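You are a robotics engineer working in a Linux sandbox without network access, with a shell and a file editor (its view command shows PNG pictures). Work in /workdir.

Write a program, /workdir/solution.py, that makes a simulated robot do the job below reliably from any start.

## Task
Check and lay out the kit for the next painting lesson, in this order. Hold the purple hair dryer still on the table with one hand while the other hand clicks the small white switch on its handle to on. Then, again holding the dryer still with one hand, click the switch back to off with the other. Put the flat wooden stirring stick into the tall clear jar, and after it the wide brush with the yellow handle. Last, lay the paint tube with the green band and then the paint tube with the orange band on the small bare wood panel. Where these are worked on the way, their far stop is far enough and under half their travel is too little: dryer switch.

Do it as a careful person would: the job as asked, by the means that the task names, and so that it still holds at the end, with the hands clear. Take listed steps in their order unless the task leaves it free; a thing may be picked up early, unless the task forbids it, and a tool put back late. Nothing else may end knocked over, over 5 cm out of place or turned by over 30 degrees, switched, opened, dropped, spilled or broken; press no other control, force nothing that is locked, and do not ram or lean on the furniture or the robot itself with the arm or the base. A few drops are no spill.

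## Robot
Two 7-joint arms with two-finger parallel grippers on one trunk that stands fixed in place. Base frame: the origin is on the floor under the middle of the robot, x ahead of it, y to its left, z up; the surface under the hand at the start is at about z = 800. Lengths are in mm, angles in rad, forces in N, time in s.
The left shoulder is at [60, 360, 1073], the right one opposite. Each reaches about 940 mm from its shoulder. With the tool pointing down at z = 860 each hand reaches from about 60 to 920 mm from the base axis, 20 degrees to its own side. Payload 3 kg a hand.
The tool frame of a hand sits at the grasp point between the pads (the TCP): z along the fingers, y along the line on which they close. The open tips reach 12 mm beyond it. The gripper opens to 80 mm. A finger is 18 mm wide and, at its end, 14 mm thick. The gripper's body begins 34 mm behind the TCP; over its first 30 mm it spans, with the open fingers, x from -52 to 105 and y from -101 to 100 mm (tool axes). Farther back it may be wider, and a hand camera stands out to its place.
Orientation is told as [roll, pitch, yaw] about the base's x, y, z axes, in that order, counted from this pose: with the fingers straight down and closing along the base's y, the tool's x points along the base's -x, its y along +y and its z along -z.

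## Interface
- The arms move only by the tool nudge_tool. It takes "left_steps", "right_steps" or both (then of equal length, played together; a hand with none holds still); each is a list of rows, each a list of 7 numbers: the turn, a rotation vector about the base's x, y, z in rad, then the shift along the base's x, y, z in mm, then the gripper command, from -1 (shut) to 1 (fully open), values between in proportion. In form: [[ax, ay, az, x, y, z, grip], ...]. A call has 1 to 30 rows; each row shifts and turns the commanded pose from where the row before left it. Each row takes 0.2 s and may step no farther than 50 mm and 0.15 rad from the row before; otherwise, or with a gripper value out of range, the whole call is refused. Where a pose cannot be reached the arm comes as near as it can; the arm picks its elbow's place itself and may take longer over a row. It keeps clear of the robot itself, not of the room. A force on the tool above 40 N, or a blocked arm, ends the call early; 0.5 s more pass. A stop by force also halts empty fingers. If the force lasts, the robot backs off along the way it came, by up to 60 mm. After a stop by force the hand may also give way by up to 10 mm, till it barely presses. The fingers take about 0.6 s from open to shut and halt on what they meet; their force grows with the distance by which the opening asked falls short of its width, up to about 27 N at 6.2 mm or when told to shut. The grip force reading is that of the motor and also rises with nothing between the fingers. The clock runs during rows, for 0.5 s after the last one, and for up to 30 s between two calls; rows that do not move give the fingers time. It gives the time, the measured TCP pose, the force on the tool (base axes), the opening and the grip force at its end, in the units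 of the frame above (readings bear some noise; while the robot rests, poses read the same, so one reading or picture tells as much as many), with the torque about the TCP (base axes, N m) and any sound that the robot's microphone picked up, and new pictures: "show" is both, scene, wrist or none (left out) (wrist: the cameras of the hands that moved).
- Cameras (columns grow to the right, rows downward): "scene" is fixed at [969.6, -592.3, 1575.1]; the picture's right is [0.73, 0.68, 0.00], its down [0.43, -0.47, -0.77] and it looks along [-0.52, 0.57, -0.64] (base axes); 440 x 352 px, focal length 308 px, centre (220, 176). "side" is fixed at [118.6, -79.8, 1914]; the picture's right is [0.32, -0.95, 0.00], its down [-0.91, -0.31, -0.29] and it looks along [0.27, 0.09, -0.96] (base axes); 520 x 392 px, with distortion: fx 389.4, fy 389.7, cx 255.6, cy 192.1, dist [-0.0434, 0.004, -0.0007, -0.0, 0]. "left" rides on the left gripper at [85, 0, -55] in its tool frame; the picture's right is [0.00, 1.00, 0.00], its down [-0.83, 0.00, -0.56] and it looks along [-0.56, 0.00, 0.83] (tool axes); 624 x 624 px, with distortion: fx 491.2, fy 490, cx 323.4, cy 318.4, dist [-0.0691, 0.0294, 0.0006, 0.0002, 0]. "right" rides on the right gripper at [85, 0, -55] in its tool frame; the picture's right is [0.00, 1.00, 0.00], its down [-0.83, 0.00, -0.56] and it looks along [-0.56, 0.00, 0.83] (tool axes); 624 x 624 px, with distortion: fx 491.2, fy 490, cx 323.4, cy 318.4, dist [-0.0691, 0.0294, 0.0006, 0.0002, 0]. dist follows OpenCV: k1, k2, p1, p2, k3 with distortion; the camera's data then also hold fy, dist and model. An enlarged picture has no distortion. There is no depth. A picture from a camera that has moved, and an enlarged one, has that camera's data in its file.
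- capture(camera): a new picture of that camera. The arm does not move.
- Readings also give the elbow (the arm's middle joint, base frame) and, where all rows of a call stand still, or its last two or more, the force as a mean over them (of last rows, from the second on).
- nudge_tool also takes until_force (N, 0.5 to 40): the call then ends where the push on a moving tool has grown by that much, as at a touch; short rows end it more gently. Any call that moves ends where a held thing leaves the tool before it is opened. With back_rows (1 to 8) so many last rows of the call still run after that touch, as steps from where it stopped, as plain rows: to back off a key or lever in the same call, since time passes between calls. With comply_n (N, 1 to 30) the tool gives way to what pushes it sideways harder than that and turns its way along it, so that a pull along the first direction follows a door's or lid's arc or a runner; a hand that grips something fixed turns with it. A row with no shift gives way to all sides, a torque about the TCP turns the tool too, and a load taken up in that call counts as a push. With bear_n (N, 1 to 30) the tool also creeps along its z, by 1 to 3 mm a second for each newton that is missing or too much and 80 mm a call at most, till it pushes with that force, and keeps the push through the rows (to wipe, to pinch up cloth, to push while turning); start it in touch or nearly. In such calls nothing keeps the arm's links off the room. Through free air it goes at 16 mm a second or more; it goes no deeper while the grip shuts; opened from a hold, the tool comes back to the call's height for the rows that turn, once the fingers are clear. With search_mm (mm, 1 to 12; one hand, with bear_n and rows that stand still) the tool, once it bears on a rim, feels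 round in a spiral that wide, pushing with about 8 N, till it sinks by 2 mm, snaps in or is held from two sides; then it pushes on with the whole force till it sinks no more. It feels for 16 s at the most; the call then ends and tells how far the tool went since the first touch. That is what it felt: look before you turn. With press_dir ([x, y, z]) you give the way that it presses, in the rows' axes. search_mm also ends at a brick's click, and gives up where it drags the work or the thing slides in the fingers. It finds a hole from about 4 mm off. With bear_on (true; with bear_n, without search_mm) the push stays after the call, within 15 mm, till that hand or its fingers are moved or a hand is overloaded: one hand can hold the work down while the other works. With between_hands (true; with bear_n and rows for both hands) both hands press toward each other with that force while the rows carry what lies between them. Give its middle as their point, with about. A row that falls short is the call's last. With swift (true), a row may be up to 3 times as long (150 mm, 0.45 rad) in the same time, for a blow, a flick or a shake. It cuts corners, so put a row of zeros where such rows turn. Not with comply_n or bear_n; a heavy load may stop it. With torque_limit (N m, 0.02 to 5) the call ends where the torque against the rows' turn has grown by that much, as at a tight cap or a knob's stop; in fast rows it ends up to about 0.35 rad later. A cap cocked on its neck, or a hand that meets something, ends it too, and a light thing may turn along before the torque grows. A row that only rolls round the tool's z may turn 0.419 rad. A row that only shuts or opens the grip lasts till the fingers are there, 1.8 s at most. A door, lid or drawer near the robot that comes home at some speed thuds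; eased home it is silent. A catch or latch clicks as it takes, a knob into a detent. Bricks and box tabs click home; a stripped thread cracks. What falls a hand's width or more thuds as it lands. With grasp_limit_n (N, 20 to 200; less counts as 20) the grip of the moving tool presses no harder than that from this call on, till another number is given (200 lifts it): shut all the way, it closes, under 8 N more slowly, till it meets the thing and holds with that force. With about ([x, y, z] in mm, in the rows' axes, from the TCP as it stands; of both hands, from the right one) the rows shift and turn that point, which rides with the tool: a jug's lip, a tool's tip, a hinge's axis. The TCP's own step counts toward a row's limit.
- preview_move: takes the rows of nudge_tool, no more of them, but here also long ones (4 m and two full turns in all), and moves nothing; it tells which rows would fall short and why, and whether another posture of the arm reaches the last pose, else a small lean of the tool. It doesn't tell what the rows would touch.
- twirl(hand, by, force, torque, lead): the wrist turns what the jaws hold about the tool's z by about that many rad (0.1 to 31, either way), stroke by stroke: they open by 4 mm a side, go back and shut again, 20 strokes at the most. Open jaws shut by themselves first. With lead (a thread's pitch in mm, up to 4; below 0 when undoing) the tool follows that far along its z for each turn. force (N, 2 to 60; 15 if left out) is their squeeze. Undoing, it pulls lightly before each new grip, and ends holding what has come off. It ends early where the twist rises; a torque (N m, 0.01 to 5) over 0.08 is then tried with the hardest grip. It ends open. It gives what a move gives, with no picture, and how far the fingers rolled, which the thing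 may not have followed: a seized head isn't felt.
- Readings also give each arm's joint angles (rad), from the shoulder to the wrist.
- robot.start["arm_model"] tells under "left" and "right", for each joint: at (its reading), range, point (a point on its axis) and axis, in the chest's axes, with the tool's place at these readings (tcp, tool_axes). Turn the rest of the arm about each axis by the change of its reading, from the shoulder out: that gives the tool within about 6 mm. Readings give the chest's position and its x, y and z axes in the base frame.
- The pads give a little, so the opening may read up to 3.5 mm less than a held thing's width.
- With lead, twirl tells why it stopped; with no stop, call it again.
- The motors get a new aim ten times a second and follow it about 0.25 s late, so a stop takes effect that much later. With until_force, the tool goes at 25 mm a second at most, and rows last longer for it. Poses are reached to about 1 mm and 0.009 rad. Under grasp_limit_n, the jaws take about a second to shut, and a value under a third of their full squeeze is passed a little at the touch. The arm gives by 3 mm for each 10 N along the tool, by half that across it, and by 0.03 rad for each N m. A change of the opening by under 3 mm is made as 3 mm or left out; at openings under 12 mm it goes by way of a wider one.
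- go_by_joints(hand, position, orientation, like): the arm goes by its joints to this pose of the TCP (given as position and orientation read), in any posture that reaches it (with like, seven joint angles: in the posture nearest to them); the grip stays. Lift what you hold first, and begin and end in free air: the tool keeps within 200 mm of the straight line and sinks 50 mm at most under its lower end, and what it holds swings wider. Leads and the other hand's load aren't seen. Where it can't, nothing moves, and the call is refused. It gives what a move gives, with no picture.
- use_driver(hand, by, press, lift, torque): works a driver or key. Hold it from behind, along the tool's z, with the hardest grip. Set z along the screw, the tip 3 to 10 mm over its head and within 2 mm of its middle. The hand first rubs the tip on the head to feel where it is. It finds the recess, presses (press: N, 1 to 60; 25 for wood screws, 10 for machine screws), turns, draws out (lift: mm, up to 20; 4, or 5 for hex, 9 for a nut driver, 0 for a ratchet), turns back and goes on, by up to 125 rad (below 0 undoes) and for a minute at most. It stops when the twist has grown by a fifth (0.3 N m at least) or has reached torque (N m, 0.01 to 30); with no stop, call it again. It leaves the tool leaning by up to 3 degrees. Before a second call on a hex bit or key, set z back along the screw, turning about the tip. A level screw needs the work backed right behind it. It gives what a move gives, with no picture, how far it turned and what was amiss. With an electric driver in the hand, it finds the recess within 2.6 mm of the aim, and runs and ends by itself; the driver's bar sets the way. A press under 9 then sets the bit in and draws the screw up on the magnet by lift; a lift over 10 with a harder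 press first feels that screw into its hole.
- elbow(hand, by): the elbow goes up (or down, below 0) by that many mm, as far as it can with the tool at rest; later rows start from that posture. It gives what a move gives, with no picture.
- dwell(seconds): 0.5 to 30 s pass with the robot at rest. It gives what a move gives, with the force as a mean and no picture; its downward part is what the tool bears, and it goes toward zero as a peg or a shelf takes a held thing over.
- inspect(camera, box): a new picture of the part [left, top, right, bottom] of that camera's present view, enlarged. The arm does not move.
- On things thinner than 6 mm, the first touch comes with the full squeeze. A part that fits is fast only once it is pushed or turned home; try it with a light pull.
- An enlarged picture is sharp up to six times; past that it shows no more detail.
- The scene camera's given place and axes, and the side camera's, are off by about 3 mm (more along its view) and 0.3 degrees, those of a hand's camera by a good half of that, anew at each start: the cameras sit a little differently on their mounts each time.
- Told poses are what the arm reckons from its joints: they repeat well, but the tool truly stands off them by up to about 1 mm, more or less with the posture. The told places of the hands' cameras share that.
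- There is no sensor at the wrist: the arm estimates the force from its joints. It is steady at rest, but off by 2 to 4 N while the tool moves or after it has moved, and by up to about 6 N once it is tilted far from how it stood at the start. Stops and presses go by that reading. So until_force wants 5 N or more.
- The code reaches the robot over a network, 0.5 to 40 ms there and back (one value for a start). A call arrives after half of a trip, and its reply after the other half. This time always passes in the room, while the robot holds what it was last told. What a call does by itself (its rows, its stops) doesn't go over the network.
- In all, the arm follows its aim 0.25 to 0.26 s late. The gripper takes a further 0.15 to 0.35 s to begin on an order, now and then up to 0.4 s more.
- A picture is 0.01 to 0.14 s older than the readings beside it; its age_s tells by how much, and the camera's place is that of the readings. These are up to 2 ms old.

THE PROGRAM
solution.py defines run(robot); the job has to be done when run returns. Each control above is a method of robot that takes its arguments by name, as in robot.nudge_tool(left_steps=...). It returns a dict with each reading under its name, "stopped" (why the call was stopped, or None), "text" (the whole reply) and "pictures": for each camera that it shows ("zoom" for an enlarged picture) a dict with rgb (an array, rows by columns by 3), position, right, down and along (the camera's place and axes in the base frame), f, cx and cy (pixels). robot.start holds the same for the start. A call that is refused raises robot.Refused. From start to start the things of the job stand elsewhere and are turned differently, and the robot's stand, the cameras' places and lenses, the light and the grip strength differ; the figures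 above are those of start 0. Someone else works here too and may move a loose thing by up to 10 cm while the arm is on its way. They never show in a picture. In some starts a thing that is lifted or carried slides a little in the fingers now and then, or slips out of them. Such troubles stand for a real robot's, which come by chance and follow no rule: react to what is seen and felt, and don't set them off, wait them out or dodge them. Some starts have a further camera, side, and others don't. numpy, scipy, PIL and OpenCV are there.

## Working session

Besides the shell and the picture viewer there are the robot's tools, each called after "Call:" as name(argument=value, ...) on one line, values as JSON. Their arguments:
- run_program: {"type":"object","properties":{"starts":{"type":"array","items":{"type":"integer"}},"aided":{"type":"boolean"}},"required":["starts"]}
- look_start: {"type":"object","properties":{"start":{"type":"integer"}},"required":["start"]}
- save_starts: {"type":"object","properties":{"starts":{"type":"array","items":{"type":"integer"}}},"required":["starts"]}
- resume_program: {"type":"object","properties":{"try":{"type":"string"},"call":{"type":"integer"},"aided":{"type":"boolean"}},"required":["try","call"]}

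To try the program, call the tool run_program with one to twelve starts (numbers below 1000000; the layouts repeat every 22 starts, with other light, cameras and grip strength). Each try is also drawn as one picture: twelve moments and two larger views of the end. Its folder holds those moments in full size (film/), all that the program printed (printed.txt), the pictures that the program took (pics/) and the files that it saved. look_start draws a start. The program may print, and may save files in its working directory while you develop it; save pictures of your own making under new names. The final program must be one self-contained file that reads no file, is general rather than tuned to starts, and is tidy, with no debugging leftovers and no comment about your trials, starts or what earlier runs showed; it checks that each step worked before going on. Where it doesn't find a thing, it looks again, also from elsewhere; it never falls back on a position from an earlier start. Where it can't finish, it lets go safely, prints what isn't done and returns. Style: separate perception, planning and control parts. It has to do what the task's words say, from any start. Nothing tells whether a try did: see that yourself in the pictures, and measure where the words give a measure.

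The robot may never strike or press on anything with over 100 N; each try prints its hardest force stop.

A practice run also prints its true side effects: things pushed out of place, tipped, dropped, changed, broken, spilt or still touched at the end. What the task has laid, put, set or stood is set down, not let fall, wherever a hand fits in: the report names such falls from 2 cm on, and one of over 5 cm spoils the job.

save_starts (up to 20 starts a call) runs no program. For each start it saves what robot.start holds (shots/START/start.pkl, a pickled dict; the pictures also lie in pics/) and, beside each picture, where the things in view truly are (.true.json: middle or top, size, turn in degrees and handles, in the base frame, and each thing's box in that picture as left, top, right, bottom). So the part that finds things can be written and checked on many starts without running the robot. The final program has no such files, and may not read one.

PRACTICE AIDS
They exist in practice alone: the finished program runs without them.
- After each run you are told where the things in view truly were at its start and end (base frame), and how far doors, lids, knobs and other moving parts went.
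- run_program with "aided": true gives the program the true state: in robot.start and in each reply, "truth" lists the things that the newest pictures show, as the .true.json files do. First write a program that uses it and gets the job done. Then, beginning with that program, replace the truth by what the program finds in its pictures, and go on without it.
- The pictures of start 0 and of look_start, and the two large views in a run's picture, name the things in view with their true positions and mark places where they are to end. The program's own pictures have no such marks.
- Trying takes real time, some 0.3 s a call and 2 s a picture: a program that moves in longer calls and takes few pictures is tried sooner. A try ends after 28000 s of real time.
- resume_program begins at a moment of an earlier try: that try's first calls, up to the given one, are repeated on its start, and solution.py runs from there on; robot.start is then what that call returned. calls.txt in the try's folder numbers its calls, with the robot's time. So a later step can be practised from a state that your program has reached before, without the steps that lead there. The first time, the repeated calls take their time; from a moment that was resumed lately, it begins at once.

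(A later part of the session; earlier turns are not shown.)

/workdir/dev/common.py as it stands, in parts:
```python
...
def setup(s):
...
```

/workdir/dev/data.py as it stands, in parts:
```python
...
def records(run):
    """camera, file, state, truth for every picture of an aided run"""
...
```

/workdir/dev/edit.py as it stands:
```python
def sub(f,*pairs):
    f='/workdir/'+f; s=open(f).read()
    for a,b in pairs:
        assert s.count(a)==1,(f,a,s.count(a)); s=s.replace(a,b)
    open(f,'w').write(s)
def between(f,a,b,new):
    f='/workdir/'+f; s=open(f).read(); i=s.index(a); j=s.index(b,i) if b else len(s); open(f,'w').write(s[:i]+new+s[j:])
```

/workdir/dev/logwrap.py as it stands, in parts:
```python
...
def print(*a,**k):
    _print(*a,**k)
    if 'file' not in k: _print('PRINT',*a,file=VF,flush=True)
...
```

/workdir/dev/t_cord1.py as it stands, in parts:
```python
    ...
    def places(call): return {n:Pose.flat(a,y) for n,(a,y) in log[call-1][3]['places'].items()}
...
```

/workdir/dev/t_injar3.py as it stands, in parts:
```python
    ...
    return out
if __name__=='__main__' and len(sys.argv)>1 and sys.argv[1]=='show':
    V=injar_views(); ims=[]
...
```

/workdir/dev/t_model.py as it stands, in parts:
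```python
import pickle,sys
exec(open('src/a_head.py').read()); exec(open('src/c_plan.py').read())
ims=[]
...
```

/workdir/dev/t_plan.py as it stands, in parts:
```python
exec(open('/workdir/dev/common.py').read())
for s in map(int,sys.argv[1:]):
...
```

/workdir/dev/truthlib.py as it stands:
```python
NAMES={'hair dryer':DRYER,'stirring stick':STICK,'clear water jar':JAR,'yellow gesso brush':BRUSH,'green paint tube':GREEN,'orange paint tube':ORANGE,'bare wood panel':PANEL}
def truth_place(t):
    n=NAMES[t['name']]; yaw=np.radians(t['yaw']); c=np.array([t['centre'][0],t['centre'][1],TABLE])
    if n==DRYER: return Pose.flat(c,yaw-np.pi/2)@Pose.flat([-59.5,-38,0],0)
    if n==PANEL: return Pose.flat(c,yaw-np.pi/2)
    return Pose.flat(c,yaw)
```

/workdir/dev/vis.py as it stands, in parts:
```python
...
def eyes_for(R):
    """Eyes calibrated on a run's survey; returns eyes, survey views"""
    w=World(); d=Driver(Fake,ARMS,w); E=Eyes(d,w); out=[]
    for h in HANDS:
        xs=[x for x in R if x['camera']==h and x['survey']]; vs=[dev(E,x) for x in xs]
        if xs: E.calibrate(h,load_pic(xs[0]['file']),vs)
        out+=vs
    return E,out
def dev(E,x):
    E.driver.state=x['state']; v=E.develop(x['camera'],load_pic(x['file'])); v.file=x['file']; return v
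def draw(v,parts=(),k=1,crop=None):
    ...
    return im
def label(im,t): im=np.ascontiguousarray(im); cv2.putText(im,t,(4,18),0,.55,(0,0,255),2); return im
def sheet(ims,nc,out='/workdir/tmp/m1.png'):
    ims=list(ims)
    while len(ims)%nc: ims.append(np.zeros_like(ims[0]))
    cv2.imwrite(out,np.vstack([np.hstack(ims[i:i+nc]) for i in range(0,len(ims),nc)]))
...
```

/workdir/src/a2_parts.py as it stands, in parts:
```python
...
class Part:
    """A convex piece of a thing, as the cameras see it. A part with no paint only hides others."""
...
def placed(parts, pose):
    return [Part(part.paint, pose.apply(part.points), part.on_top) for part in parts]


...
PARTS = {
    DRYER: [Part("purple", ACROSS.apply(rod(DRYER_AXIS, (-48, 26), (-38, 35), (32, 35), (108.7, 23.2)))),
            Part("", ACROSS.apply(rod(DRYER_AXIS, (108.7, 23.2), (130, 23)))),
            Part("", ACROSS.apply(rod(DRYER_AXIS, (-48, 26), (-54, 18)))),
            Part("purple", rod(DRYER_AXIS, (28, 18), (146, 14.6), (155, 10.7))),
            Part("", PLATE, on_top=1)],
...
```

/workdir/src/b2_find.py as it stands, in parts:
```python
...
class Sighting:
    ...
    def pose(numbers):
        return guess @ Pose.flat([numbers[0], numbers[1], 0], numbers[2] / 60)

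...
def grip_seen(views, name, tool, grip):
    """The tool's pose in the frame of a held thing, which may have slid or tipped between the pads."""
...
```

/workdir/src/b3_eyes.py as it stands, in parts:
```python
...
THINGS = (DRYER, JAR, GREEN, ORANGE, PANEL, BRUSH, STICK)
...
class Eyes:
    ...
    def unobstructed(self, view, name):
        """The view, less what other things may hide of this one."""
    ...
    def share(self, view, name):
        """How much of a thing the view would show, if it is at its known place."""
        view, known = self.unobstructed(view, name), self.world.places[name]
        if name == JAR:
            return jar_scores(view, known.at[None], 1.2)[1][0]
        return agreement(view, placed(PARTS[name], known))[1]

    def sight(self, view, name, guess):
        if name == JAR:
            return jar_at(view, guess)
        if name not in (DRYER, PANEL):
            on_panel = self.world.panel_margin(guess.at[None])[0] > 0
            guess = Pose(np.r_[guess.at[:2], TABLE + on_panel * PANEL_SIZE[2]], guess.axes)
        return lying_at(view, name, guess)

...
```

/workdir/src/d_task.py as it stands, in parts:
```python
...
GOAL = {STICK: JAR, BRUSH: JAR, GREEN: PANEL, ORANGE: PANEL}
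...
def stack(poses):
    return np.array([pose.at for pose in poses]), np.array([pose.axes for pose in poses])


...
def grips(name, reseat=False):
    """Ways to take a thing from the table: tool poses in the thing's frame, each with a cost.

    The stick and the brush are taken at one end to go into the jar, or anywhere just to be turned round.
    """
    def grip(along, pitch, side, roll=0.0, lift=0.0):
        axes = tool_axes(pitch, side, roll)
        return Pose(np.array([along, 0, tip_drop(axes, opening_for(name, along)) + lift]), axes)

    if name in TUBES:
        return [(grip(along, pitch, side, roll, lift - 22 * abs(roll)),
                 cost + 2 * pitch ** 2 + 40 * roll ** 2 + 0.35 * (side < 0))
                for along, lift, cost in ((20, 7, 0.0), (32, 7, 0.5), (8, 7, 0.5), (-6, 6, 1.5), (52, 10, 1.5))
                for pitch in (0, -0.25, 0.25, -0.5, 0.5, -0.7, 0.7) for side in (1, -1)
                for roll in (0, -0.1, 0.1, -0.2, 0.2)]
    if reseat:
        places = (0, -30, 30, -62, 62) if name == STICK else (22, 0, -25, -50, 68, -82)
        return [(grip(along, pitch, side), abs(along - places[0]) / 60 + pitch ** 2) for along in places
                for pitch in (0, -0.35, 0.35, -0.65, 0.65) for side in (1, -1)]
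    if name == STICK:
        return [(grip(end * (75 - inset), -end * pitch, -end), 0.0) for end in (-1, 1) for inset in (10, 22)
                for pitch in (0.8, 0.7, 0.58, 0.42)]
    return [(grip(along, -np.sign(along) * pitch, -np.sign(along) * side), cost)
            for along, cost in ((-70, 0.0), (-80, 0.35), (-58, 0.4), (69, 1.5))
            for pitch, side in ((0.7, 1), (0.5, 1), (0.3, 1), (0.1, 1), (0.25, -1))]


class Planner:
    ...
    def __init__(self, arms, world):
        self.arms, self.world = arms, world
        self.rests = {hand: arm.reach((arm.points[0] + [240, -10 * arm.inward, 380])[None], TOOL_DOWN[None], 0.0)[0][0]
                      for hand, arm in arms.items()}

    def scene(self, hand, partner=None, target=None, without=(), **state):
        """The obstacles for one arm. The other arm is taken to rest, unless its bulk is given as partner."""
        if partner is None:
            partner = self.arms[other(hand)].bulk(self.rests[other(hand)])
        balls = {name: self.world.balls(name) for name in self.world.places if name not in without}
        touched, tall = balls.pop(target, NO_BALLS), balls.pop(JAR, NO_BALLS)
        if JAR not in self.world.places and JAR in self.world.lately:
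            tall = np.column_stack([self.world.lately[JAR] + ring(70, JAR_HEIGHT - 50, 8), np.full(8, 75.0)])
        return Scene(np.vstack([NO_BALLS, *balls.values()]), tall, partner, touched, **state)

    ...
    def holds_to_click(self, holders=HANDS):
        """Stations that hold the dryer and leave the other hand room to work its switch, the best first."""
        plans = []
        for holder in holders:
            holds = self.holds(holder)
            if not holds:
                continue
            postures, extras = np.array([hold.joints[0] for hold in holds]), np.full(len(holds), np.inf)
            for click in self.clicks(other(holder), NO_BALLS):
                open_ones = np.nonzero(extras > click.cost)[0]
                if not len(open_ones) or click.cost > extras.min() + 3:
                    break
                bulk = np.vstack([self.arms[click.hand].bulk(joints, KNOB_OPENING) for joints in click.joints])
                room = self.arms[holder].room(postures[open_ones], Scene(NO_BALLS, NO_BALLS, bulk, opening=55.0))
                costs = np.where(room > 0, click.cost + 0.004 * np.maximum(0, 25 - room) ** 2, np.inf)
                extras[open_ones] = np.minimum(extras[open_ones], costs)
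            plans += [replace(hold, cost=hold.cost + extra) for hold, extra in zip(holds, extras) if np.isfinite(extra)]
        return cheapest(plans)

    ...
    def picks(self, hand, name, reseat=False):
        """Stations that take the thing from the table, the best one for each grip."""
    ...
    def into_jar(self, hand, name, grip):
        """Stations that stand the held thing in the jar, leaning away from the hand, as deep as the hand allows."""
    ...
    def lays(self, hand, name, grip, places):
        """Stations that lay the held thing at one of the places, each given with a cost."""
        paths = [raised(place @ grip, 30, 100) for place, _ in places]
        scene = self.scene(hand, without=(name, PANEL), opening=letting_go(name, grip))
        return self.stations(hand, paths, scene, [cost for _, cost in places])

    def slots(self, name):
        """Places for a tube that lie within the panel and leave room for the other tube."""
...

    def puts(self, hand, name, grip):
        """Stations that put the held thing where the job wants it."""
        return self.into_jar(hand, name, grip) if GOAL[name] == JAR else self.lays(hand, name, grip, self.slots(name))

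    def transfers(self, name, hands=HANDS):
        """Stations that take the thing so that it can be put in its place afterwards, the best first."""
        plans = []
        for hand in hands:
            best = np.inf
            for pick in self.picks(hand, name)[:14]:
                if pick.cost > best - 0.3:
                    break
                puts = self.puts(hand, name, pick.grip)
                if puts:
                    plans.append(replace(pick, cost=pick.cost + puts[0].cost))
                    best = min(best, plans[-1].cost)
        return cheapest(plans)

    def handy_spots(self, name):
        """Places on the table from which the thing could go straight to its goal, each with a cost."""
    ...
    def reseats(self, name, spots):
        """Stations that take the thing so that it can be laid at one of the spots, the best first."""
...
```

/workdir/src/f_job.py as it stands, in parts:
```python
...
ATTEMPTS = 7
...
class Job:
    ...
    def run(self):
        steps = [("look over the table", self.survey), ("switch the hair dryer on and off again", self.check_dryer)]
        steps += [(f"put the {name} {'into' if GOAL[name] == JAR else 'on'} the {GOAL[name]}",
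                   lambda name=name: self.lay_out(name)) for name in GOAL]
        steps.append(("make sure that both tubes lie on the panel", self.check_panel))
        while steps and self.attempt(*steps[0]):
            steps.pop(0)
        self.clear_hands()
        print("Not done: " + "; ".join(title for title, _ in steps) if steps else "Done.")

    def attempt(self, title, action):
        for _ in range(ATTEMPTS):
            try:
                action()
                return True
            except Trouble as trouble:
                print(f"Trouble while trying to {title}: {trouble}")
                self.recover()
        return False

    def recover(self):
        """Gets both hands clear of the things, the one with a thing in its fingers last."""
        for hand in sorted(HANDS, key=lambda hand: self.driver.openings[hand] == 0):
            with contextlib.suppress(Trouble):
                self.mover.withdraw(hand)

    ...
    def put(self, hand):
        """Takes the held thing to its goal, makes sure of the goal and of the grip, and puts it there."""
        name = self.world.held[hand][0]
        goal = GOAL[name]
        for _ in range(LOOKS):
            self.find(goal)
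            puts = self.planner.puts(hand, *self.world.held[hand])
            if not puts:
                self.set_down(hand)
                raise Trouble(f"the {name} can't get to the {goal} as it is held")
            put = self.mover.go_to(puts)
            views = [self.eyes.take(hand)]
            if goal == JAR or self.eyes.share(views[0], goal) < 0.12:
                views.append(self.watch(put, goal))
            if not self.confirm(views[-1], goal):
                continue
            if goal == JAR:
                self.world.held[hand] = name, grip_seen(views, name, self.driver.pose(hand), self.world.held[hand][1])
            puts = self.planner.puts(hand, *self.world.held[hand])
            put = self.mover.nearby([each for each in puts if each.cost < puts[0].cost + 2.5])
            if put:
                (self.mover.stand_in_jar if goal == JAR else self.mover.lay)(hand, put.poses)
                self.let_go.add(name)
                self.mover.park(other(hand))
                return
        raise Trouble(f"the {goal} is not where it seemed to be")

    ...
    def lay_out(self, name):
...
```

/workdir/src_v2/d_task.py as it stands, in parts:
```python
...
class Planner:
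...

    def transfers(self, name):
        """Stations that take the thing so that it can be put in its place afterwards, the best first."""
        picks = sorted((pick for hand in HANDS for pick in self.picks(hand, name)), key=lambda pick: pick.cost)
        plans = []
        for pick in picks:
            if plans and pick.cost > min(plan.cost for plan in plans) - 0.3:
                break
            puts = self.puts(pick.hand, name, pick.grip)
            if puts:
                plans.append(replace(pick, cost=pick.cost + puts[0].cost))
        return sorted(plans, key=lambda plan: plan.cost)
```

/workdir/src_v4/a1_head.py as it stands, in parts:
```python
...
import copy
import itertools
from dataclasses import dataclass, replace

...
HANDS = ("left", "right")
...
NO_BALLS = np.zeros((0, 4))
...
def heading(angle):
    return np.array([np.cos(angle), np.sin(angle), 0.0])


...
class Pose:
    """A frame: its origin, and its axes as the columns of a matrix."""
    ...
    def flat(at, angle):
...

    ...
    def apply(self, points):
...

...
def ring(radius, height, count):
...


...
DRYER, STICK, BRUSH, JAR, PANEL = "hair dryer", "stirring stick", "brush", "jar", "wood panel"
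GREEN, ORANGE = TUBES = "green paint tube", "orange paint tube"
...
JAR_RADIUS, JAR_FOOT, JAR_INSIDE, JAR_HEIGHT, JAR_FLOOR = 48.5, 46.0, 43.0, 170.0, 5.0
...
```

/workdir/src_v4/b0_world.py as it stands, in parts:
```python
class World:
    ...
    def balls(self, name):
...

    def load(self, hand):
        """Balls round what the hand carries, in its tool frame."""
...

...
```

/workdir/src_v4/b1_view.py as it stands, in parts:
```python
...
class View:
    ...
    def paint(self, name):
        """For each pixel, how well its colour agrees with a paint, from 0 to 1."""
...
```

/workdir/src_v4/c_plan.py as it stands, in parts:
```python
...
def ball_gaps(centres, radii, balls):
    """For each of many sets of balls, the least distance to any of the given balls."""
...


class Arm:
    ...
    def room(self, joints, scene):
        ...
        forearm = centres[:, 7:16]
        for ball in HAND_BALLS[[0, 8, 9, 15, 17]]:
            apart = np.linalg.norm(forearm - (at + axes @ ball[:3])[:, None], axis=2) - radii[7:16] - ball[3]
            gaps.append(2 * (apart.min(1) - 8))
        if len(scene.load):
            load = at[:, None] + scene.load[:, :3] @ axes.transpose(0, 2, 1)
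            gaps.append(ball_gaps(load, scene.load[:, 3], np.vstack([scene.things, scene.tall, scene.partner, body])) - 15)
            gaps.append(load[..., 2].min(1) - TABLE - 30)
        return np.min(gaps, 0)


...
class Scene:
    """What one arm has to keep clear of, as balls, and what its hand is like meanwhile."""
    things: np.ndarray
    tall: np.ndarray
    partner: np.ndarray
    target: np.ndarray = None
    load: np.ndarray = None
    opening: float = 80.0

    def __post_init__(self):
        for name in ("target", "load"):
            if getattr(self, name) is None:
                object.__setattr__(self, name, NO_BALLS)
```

```bash
cd /workdir; cat > dev/t_at.py <<'E'
exec(open('/workdir/dev/vis.py').read())
ims=[]
for arg in sys.argv[1:]:
    run,c,n=arg.split(':'); c=int(c); n=[k for k in THINGS if n in k][0]
    R=records(run); log=pickle.load(open(f'/workdir/runs/{run}/log.pkl','rb')); E,_=eyes_for(R); w=E.world
    x=[x for x in R if x.get('call')==c][0]; L=log[c-1][3]
    w.places={m:Pose.flat(a,y) for m,(a,y) in L['places'].items()}; w.held={k:(m,Pose(a,b)) for k,(m,a,b) in L['held'].items()}
    v=dev(E,x); u=E.unobstructed(v,n); k=w.places[n]; f=E.sight(u,n,k)
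    print(arg,E.share(v,n),f.quality,f.share,f.pose.at-k.at,f.pose.yaw-k.yaw)
    if n!=JAR:
        ps=[p.paint for p in PARTS[n] if p.paint]; ps=(ps*3)[:3]
        ims+=[draw(u,placed(PARTS[n],k)+placed(PARTS[n],f.pose)),(np.stack([v.paint(p) for p in ps],-1)*255).astype(np.uint8)]
    else: ims+=[draw(u,[Part('wood',p.apply(ring(JAR_RADIUS,JAR_HEIGHT,30))) for p in (k,f.pose)])]
sheet([cv2.resize(i,(470,470)) for i in ims],min(4,len(ims)))
E
python dev/t_at.py 018_start110003:146:green
```

```text
018_start110003:146:green 1.0 0.33671898757334207 1.0 [0.16 2.79 0.  ] -0.03279690047431061
```

View /workdir/tmp/m1.png

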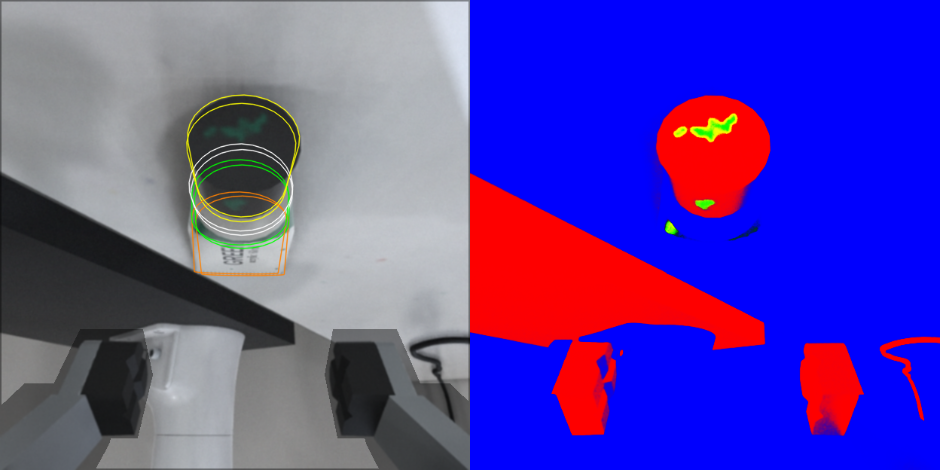

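```bash
cd /workdir; python - <<'E'
exec(open('dev/edit.py').read())
sub('src/d_task.py',
('''                 cost + 2 * pitch ** 2 + 40 * roll ** 2 + 0.35 * (side < 0))''','''                 cost + 2 * pitch ** 2 + 40 * roll ** 2 + (0.35 if side < 0 else max(0.0, -0.6 - 3 * pitch)))'''),
('''or anywhere just to be turned round.
''','''or anywhere just to be turned round.
    A tube is best taken with the camera over its cap, from where the camera also sees past it.
'''))
E
cat > dev/t_mc.py <<'E'
exec(open('/workdir/dev/common.py').read())
def moved(s,name,seed):
    st,arms,w,P=setup(s); rng=np.random.default_rng(seed); p=w.places[name]
    if s%22==20: w.crossed[GREEN]=12.5 if name!=GREEN else None
    for _ in range(200):
        q=Pose.flat(p.at+rng.uniform(40,100)*heading(rng.uniform(0,6.28)),p.yaw+rng.uniform(-.4,.4)); w.places[name]=q; b=w.balls(name)
        rest=np.vstack([w.balls(n) for n in w.places if n!=name])
        if ball_gaps(b[None,:,:3],b[:,3],rest)[0]>8 and (b[:,0]-b[:,3]).min()>228: break
    else: w.places[name]=p
    return arms,w,P
def steps(arms,w,P,name):
    out=[]
    if name in(DRYER,JAR):
        hs=P.holds_to_click(); out.append('dryer:'+('%.0f'%hs[0].cost if hs else 'NONE'))
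    for n in GOAL:
        if name in(n,GOAL[n],JAR,DRYER):
            pl=P.transfers(n); tag=''
            if not pl:
                sp=P.handy_spots(n); rs=P.reseats(n,sp); tag='R'
                if rs: l=P.lays(rs[0].hand,n,rs[0].grip,sp)[0]; w.places[n]=sp[l.option][0]; w.crossed.pop(n,None); pl=P.transfers(n)
            out.append(n[:5]+':'+tag+('%.0f'%pl[0].cost if pl else 'NONE'))
        del w.places[n]
        if n in TUBES: w.places[n]=P.slots(n)[0][0]
    return out
if __name__=='__main__' and len(sys.argv)>2:
    for seed in range(int(sys.argv[1]),int(sys.argv[2])):
        for s in range(22):
            for name in THINGS:
                arms,w,P=moved(s,name,seed*1000+s*10+THINGS.index(name)); print(s,name[:5],seed,*steps(arms,w,P,name),flush=True)
E
(python dev/t_mc.py 0 1 > tmp/mc0.txt 2>&1 &) ; timeout 570 python dev/t_mc.py 1 2 > tmp/mc1.txt 2>&1; cat tmp/mc0.txt tmp/mc1.txt | wc -l; grep -h NONE tmp/mc0.txt tmp/mc1.txt; grep -hc ":R" tmp/mc0.txt tmp/mc1.txt
```

```text
250
2 hair  0 dryer:2 stirr:R4 brush:R0 green:RNONE orang:0
3 wood  0 green:RNONE orang:RNONE
5 jar 0 dryer:3 stirr:4 brush:RNONE green:0 orang:1
5 stirr 0 stirr:RNONE
7 jar 0 dryer:2 stirr:7 brush:RNONE green:0 orang:0
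8 orang 0 orang:RNONE
10 jar 0 dryer:2 stirr:4 brush:RNONE green:0 orang:1
1 stirr 1 stirr:RNONE
3 wood  1 green:RNONE orang:RNONE
5 hair  1 dryer:NONE stirr:4 brush:2 green:1 orang:1
18
13
```

```bash
cd /workdir; sleep 100; grep -h NONE tmp/mc0.txt | tail -n +8; wc -l tmp/mc0.txt; cat > dev/t_mcshow.py <<'E'
import sys; A=sys.argv[1:]; sys.argv=['x']
exec(open('/workdir/dev/t_mc.py').read()); exec(open('/workdir/dev/vis.py').read().split('def label')[1].join(['def label','']))
ims=[]
for a in A:
    s,n,seed=a.split(':'); s=int(s); name=[k for k in THINGS if k.startswith(n)][0]
    arms,w,P=moved(s,name,int(seed)*1000+s*10+THINGS.index(name)); im=np.full((420,480,3),255,np.uint8)
    px=lambda p:(int((600-p[1])*.42),int((1050-p[0])*.42))
    for k in w.places:
        for b in w.balls(k): cv2.circle(im,px(b),max(1,int(b[3]*.42)),(0,0,255) if k==name else (90,90,90),1)
    for h in HANDS: cv2.circle(im,px(arms[h].points[0]),30,(255,0,0),1)
    cv2.line(im,px([220,600]),px([220,-540]),(0,160,0)); cv2.rectangle(im,(0,0),(479,419),(0,0,0))
    ims.append(label(im,a+' '+str(w.places[name].at[:2].round())))
sheet(ims,4)
E
python dev/t_mcshow.py 2:hair:0 3:wood:0 5:jar:0 5:stir:0 7:jar:0 8:ora:0 10:jar:0 1:stir:1 3:wood:1 5:hair:1
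```

```text
154 tmp/mc0.txt
```

View /workdir/tmp/m1.png

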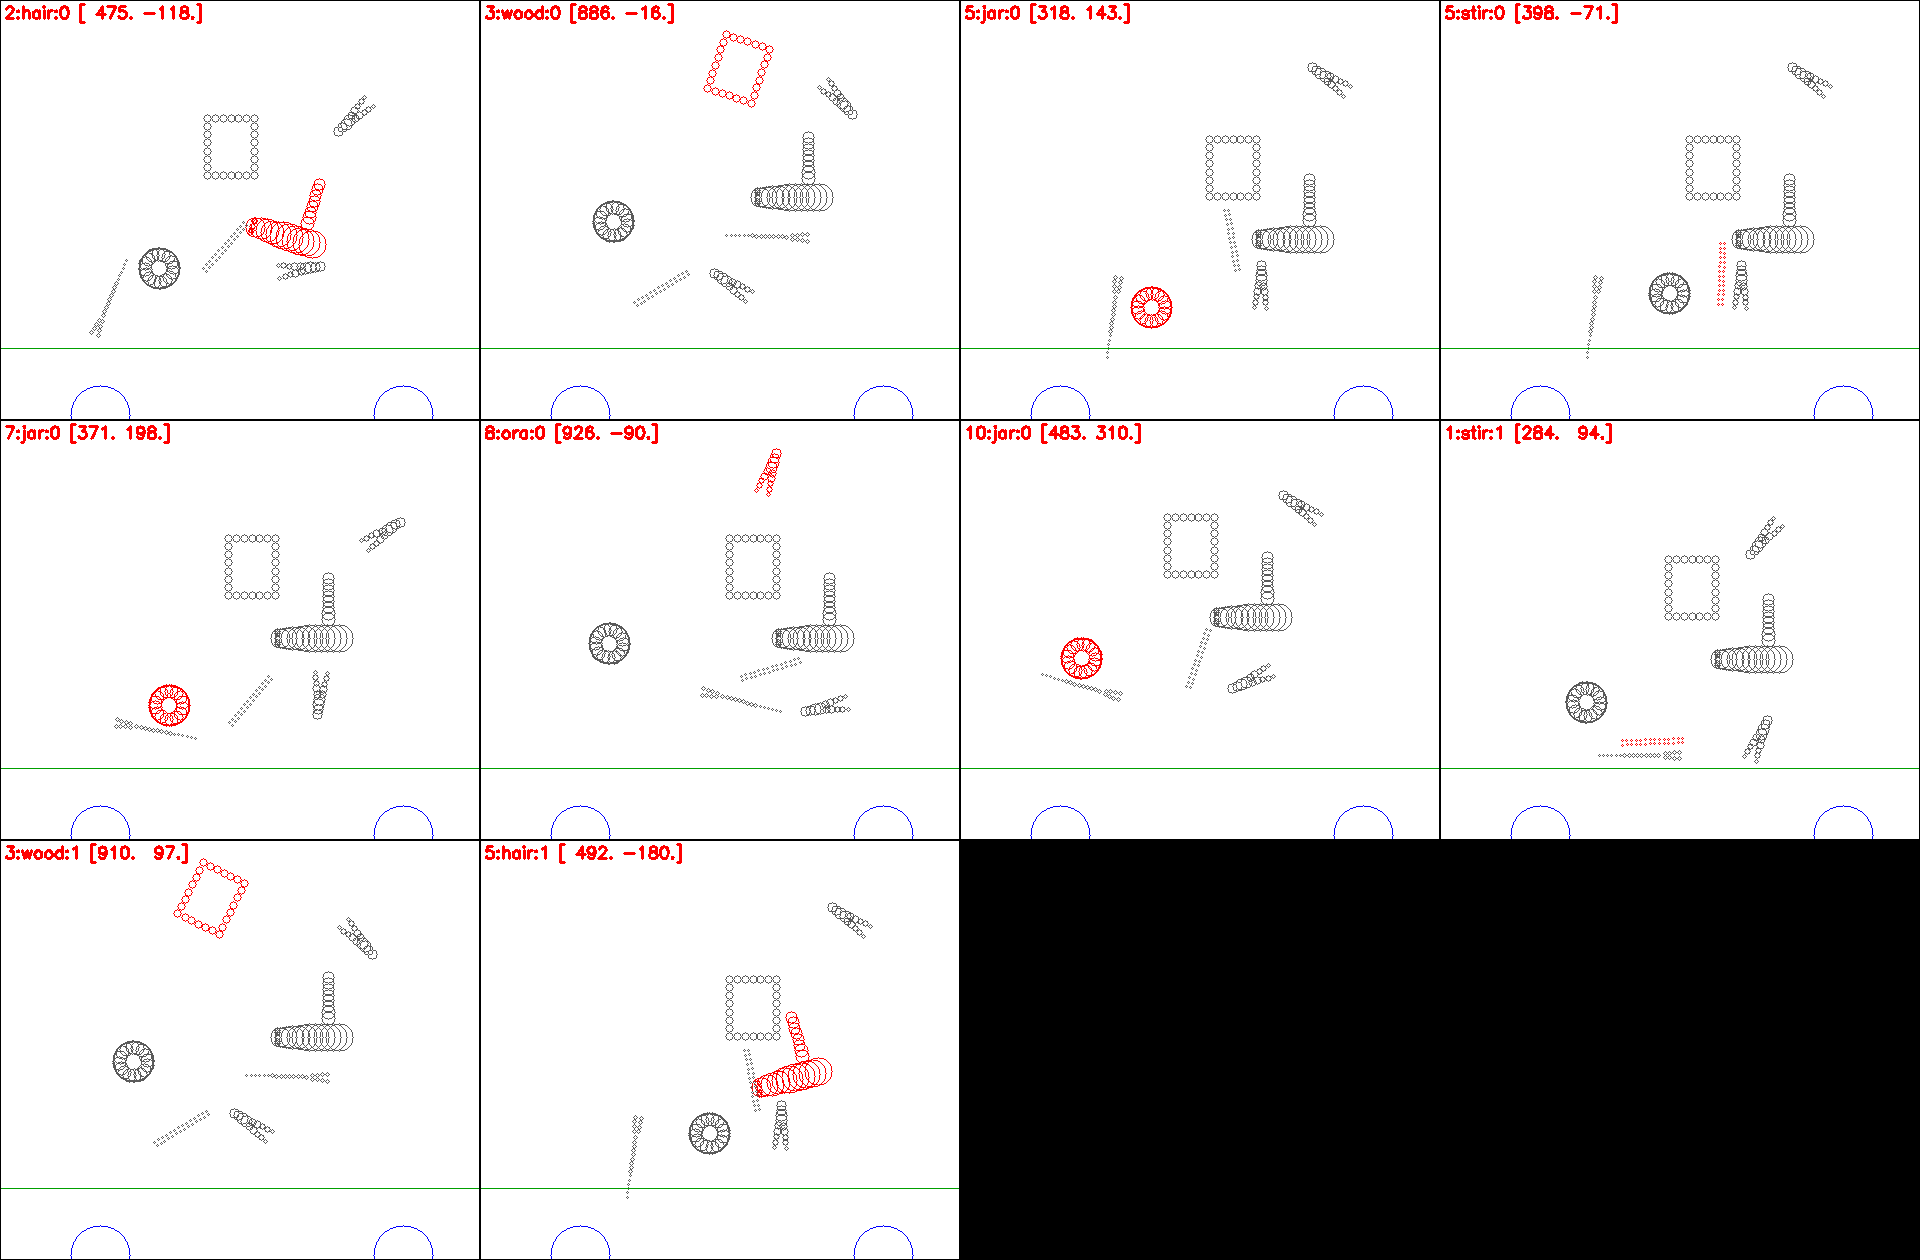

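```bash
cd /workdir; python - <<'E'
exec(open('dev/edit.py').read())
sub('src/c_plan.py',
('''        return np.min(gaps, 0)
''','''        return np.min(gaps, 0) + scene.leeway
'''),
('''    opening: float = 80.0

''','''    opening: float = 80.0
    leeway: float = 0.0

'''))
sub('src/d_task.py',
('''        self.arms, self.world = arms, world
''','''        self.arms, self.world = arms, world
        self.leeway = 0.0   # how much of the usual margins may be given up, where there is no way otherwise
'''),
('''        balls = {name: self.world.balls(name) for name in self.world.places if name not in without}
''','''        if self.leeway and target:
            without = [name for name in (STICK, BRUSH) if name != target]
        balls = {name: self.world.balls(name) for name in self.world.places if name not in without}
'''),
('''tall, partner, touched, **state)''','''tall, partner, touched, leeway=self.leeway, **state)'''),
('''                room = self.arms[holder].room(postures[open_ones], Scene(NO_BALLS, NO_BALLS, bulk, opening=55.0))
''','''                scene = Scene(NO_BALLS, NO_BALLS, bulk, opening=55.0, leeway=self.leeway)
                room = self.arms[holder].room(postures[open_ones], scene)
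'''),
('''        places = (0, -30, 30, -62, 62) if name == STICK else (22, 0, -25, -50, 68, -82)
''','''        places = (0, -30, 30, -55, 55, -68, 68) if name == STICK else (22, 0, -25, -50, 68, -75, -90, 86)
'''),
('''for pitch in (0, -0.35, 0.35, -0.65, 0.65) for side in (1, -1)]''','''for pitch in (0, -0.35, 0.35, -0.6, 0.6, -0.8, 0.8) for side in (1, -1)]'''),
('''    def puts(self, hand, name, grip):
        """Stations that put the held thing where the job wants it."""
        return self.into_jar(hand, name, grip) if GOAL[name] == JAR else self.lays(hand, name, grip, self.slots(name))
''','''    def puts(self, hand, name, grip, slots=None):
        """Stations that put the held thing where the job wants it."""
        if GOAL[name] == JAR:
            return self.into_jar(hand, name, grip)
        return self.lays(hand, name, grip, slots or self.slots(name))
'''),
('''    def transfers(self, name, hands=HANDS):
        """Stations that take the thing so that it can be put in its place afterwards, the best first."""
        plans = []
        for hand in hands:
            best = np.inf
            for pick in self.picks(hand, name)[:14]:
                if pick.cost > best - 0.3:
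                    break
                puts = self.puts(hand, name, pick.grip)
''','''    def transfers(self, name):
        """Stations that take the thing so that it can be put in its place afterwards, the best first."""
        plans, slots = [], name in TUBES and self.slots(name)
        for hand in HANDS:
            best = np.inf
            for pick in self.picks(hand, name)[:100]:
                if pick.cost > best - 0.3:
                    break
                puts = self.puts(hand, name, pick.grip, slots)
'''))
sub('src/f_job.py',
('''        steps = [("look over the table", self.survey), ("switch the hair dryer on and off again", self.check_dryer)]
        steps += [(f"put the {name} {'into' if GOAL[name] == JAR else 'on'} the {GOAL[name]}",
                   lambda name=name: self.lay_out(name)) for name in GOAL]
''','''        steps = [("look over the table", self.survey),
                 ("switch the hair dryer on and off again", self.check_dryer, DRYER)]
        steps += [(f"put the {name} {'into' if GOAL[name] == JAR else 'on'} the {GOAL[name]}",
                   functools.partial(self.lay_out, name), name) for name in GOAL]
'''),
('''title for title, _ in steps''','''title for title, *_ in steps'''),
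('''    def attempt(self, title, action):
        for _ in range(ATTEMPTS):
''','''    def attempt(self, title, action, name=None):
        """Tries a step a few times. Where there is no way, its thing is sought anew and the margins are narrowed."""
        self.planner.leeway = 0.0
        for _ in range(ATTEMPTS):
'''),
('''                self.recover()
        return False
''','''                self.recover()
                if isinstance(trouble, OutOfReach):
                    self.world.places.pop(name, None)
                    self.planner.leeway = min(self.planner.leeway + 4, 8)
        return False
'''),
('''            if goal == JAR:
                self.world.held[hand] = name, grip_seen(views, name, self.driver.pose(hand), self.world.held[hand][1])
''','''            self.world.held[hand] = name, grip_seen(views, name, self.driver.pose(hand), self.world.held[hand][1])
'''))
sub('src/a1_head.py',('import itertools\n','import functools\nimport itertools\n'))
E
cat > dev/t_mc2.py <<'E'
import sys; A=sys.argv[1:]; sys.argv=['x']
exec(open('/workdir/dev/t_mc.py').read())
for a in A:
    s,n,seed=a.split(':'); s=int(s); name=[k for k in THINGS if k.startswith(n)][0]
    for lee in (0,4,8):
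        t=time.time(); arms,w,P=moved(s,name,int(seed)*1000+s*10+THINGS.index(name)); P.leeway=lee; r=steps(arms,w,P,name); print(a,lee,*r,'%.0fs'%(time.time()-t),flush=True)
        if 'NONE' not in str(r): break
E
(python dev/t_mc2.py 2:hair:0 3:wood:0 5:jar:0 5:stir:0 7:jar:0 > tmp/a.txt 2>&1 &); python dev/t_mc2.py 8:ora:0 10:jar:0 1:stir:1 3:wood:1 5:hair:1; sleep 45; cat tmp/a.txt
```

```text
8:ora:0 0 orang:RNONE 8s
8:ora:0 4 orang:RNONE 8s
8:ora:0 8 orang:RNONE 8s
10:jar:0 0 dryer:2 stirr:4 brush:R0 green:0 orang:1 13s
1:stir:1 0 stirr:RNONE 2s
1:stir:1 4 stirr:3 1s
3:wood:1 0 green:1 orang:RNONE 10s
3:wood:1 4 green:1 orang:RNONE 10s
3:wood:1 8 green:1 orang:RNONE 10s
5:hair:1 0 dryer:NONE stirr:4 brush:2 green:1 orang:1 7s
5:hair:1 4 dryer:NONE stirr:4 brush:2 green:1 orang:1 7s
5:hair:1 8 dryer:NONE stirr:3 brush:2 green:1 orang:1 7s
2:hair:0 0 dryer:2 stirr:R4 brush:R0 green:RNONE orang:0 21s
2:hair:0 4 dryer:2 stirr:R3 brush:RNONE green:RNONE orang:0 21s
2:hair:0 8 dryer:1 stirr:R3 brush:R0 green:RNONE orang:0 20s
3:wood:0 0 green:1 orang:4 5s
5:jar:0 0 dryer:3 stirr:4 brush:R0 green:0 orang:1 10s
5:stir:0 0 stirr:RNONE 2s
5:stir:0 4 stirr:RNONE 2s
5:stir:0 8 stirr:RNONE 2s
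7:jar:0 0 dryer:2 stirr:7 brush:RNONE green:0 orang:0 11s
7:jar:0 4 dryer:2 stirr:7 brush:R0 green:0 orang:0 12s
```

```bash
cd /workdir && ls && cat dev/build.sh && wc -l src/*.py && cat dev/faults.py
```

```text
dev
pics
runs
shots
solution.py
src
src_v1
src_v2
src_v3
src_v4
start0
tmp
#!/bin/bash
cd /workdir
if [ "$1" = final ]; then cat src/[a-f]*.py > solution.py; else cat src/[a-f]*.py dev/truthlib.py dev/logwrap.py > solution.py; fi
python -c "import ast;ast.parse(open('solution.py').read())" && wc -l solution.py
   161 src/a1_head.py
    86 src/a2_parts.py
    53 src/b0_world.py
   217 src/b1_view.py
   206 src/b2_find.py
   134 src/b3_eyes.py
   198 src/c_plan.py
   422 src/d_task.py
   260 src/e_ctrl.py
   309 src/f_job.py
  2046 total

# ---------------- DEV FAULT INJECTION: wrong beliefs and opened jaws, to exercise the recovery ----------------
FR=None; PLAN=[]
def jolt(w,name,why,lo=25,hi=100):
    if name not in w.places: return
    a=FR.uniform(0,6.28); d=FR.uniform(lo,hi); t=FR.uniform(-.4,.4)*(name!=JAR); p=w.places[name]
    w.places[name]=Pose.flat(p.at+d*heading(a),p.yaw+t); w.lately[name]=w.places[name].at
    print('FAULT',why,name,'by %.0f turn %.2f @%d'%(d,t,len(LOG)))
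def due(kind,name):
    if (kind,name) in PLAN: PLAN.remove((kind,name)); return True
def before(cls,meth,fn):
    f=getattr(cls,meth)
    def g(self,*a,**k): fn(self,*a,**k); return f(self,*a,**k)
    setattr(cls,meth,g)
before(Job,'take',lambda J,n: due('early',n) and jolt(J.world,n,'early'))
before(Job,'hold_dryer',lambda J: due('early',DRYER) and jolt(J.world,DRYER,'early'))
before(Job,'put',lambda J,h: due('goal',J.world.held[h][0]) and jolt(J.world,GOAL[J.world.held[h][0]],'goal'))
_grasp=Mover.grasp
def grasp(self,pick,name,place):
    if due('late',name): jolt(self.world,name,'late',10,60); place=self.world.places[name]
    return _grasp(self,pick,name,place)
Mover.grasp=grasp
_swing=Driver.swing; _slide=Driver.slide
def drop(d,hand,why):
    print('FAULT drop',why,d.world.held[hand][0],d.pose(hand).at,'@',len(LOG)); keep=d.openings[hand]
    d.openings[hand]=d.width(hand)+12; d.play(hand,[np.zeros(6)]*2); d.openings[hand]=keep
def swing(self,hand,joints):
    if hand in self.world.held and due('drop0',self.world.held[hand][0]): drop(self,hand,'start'); self.play(hand,[np.zeros(6)])
    elif hand in self.world.held and due('drop1',self.world.held[hand][0]):
        _swing(self,hand,(joints+self.joints(hand))/2); drop(self,hand,'mid'); self.play(hand,[np.zeros(6)])
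    return _swing(self,hand,joints)
Driver.swing=swing
_run=run
def run(robot):
    global FR
    FR=np.random.default_rng(int(robot.start['pictures']['left']['rgb'].astype(int).sum()))
    if FR.random()<.6: PLAN.append(('early',DRYER))
    for n in GOAL: PLAN.append((str(FR.choice(KINDS)),n))
    _run(robot)
KINDS=['early','goal','late','drop0','drop1']
```

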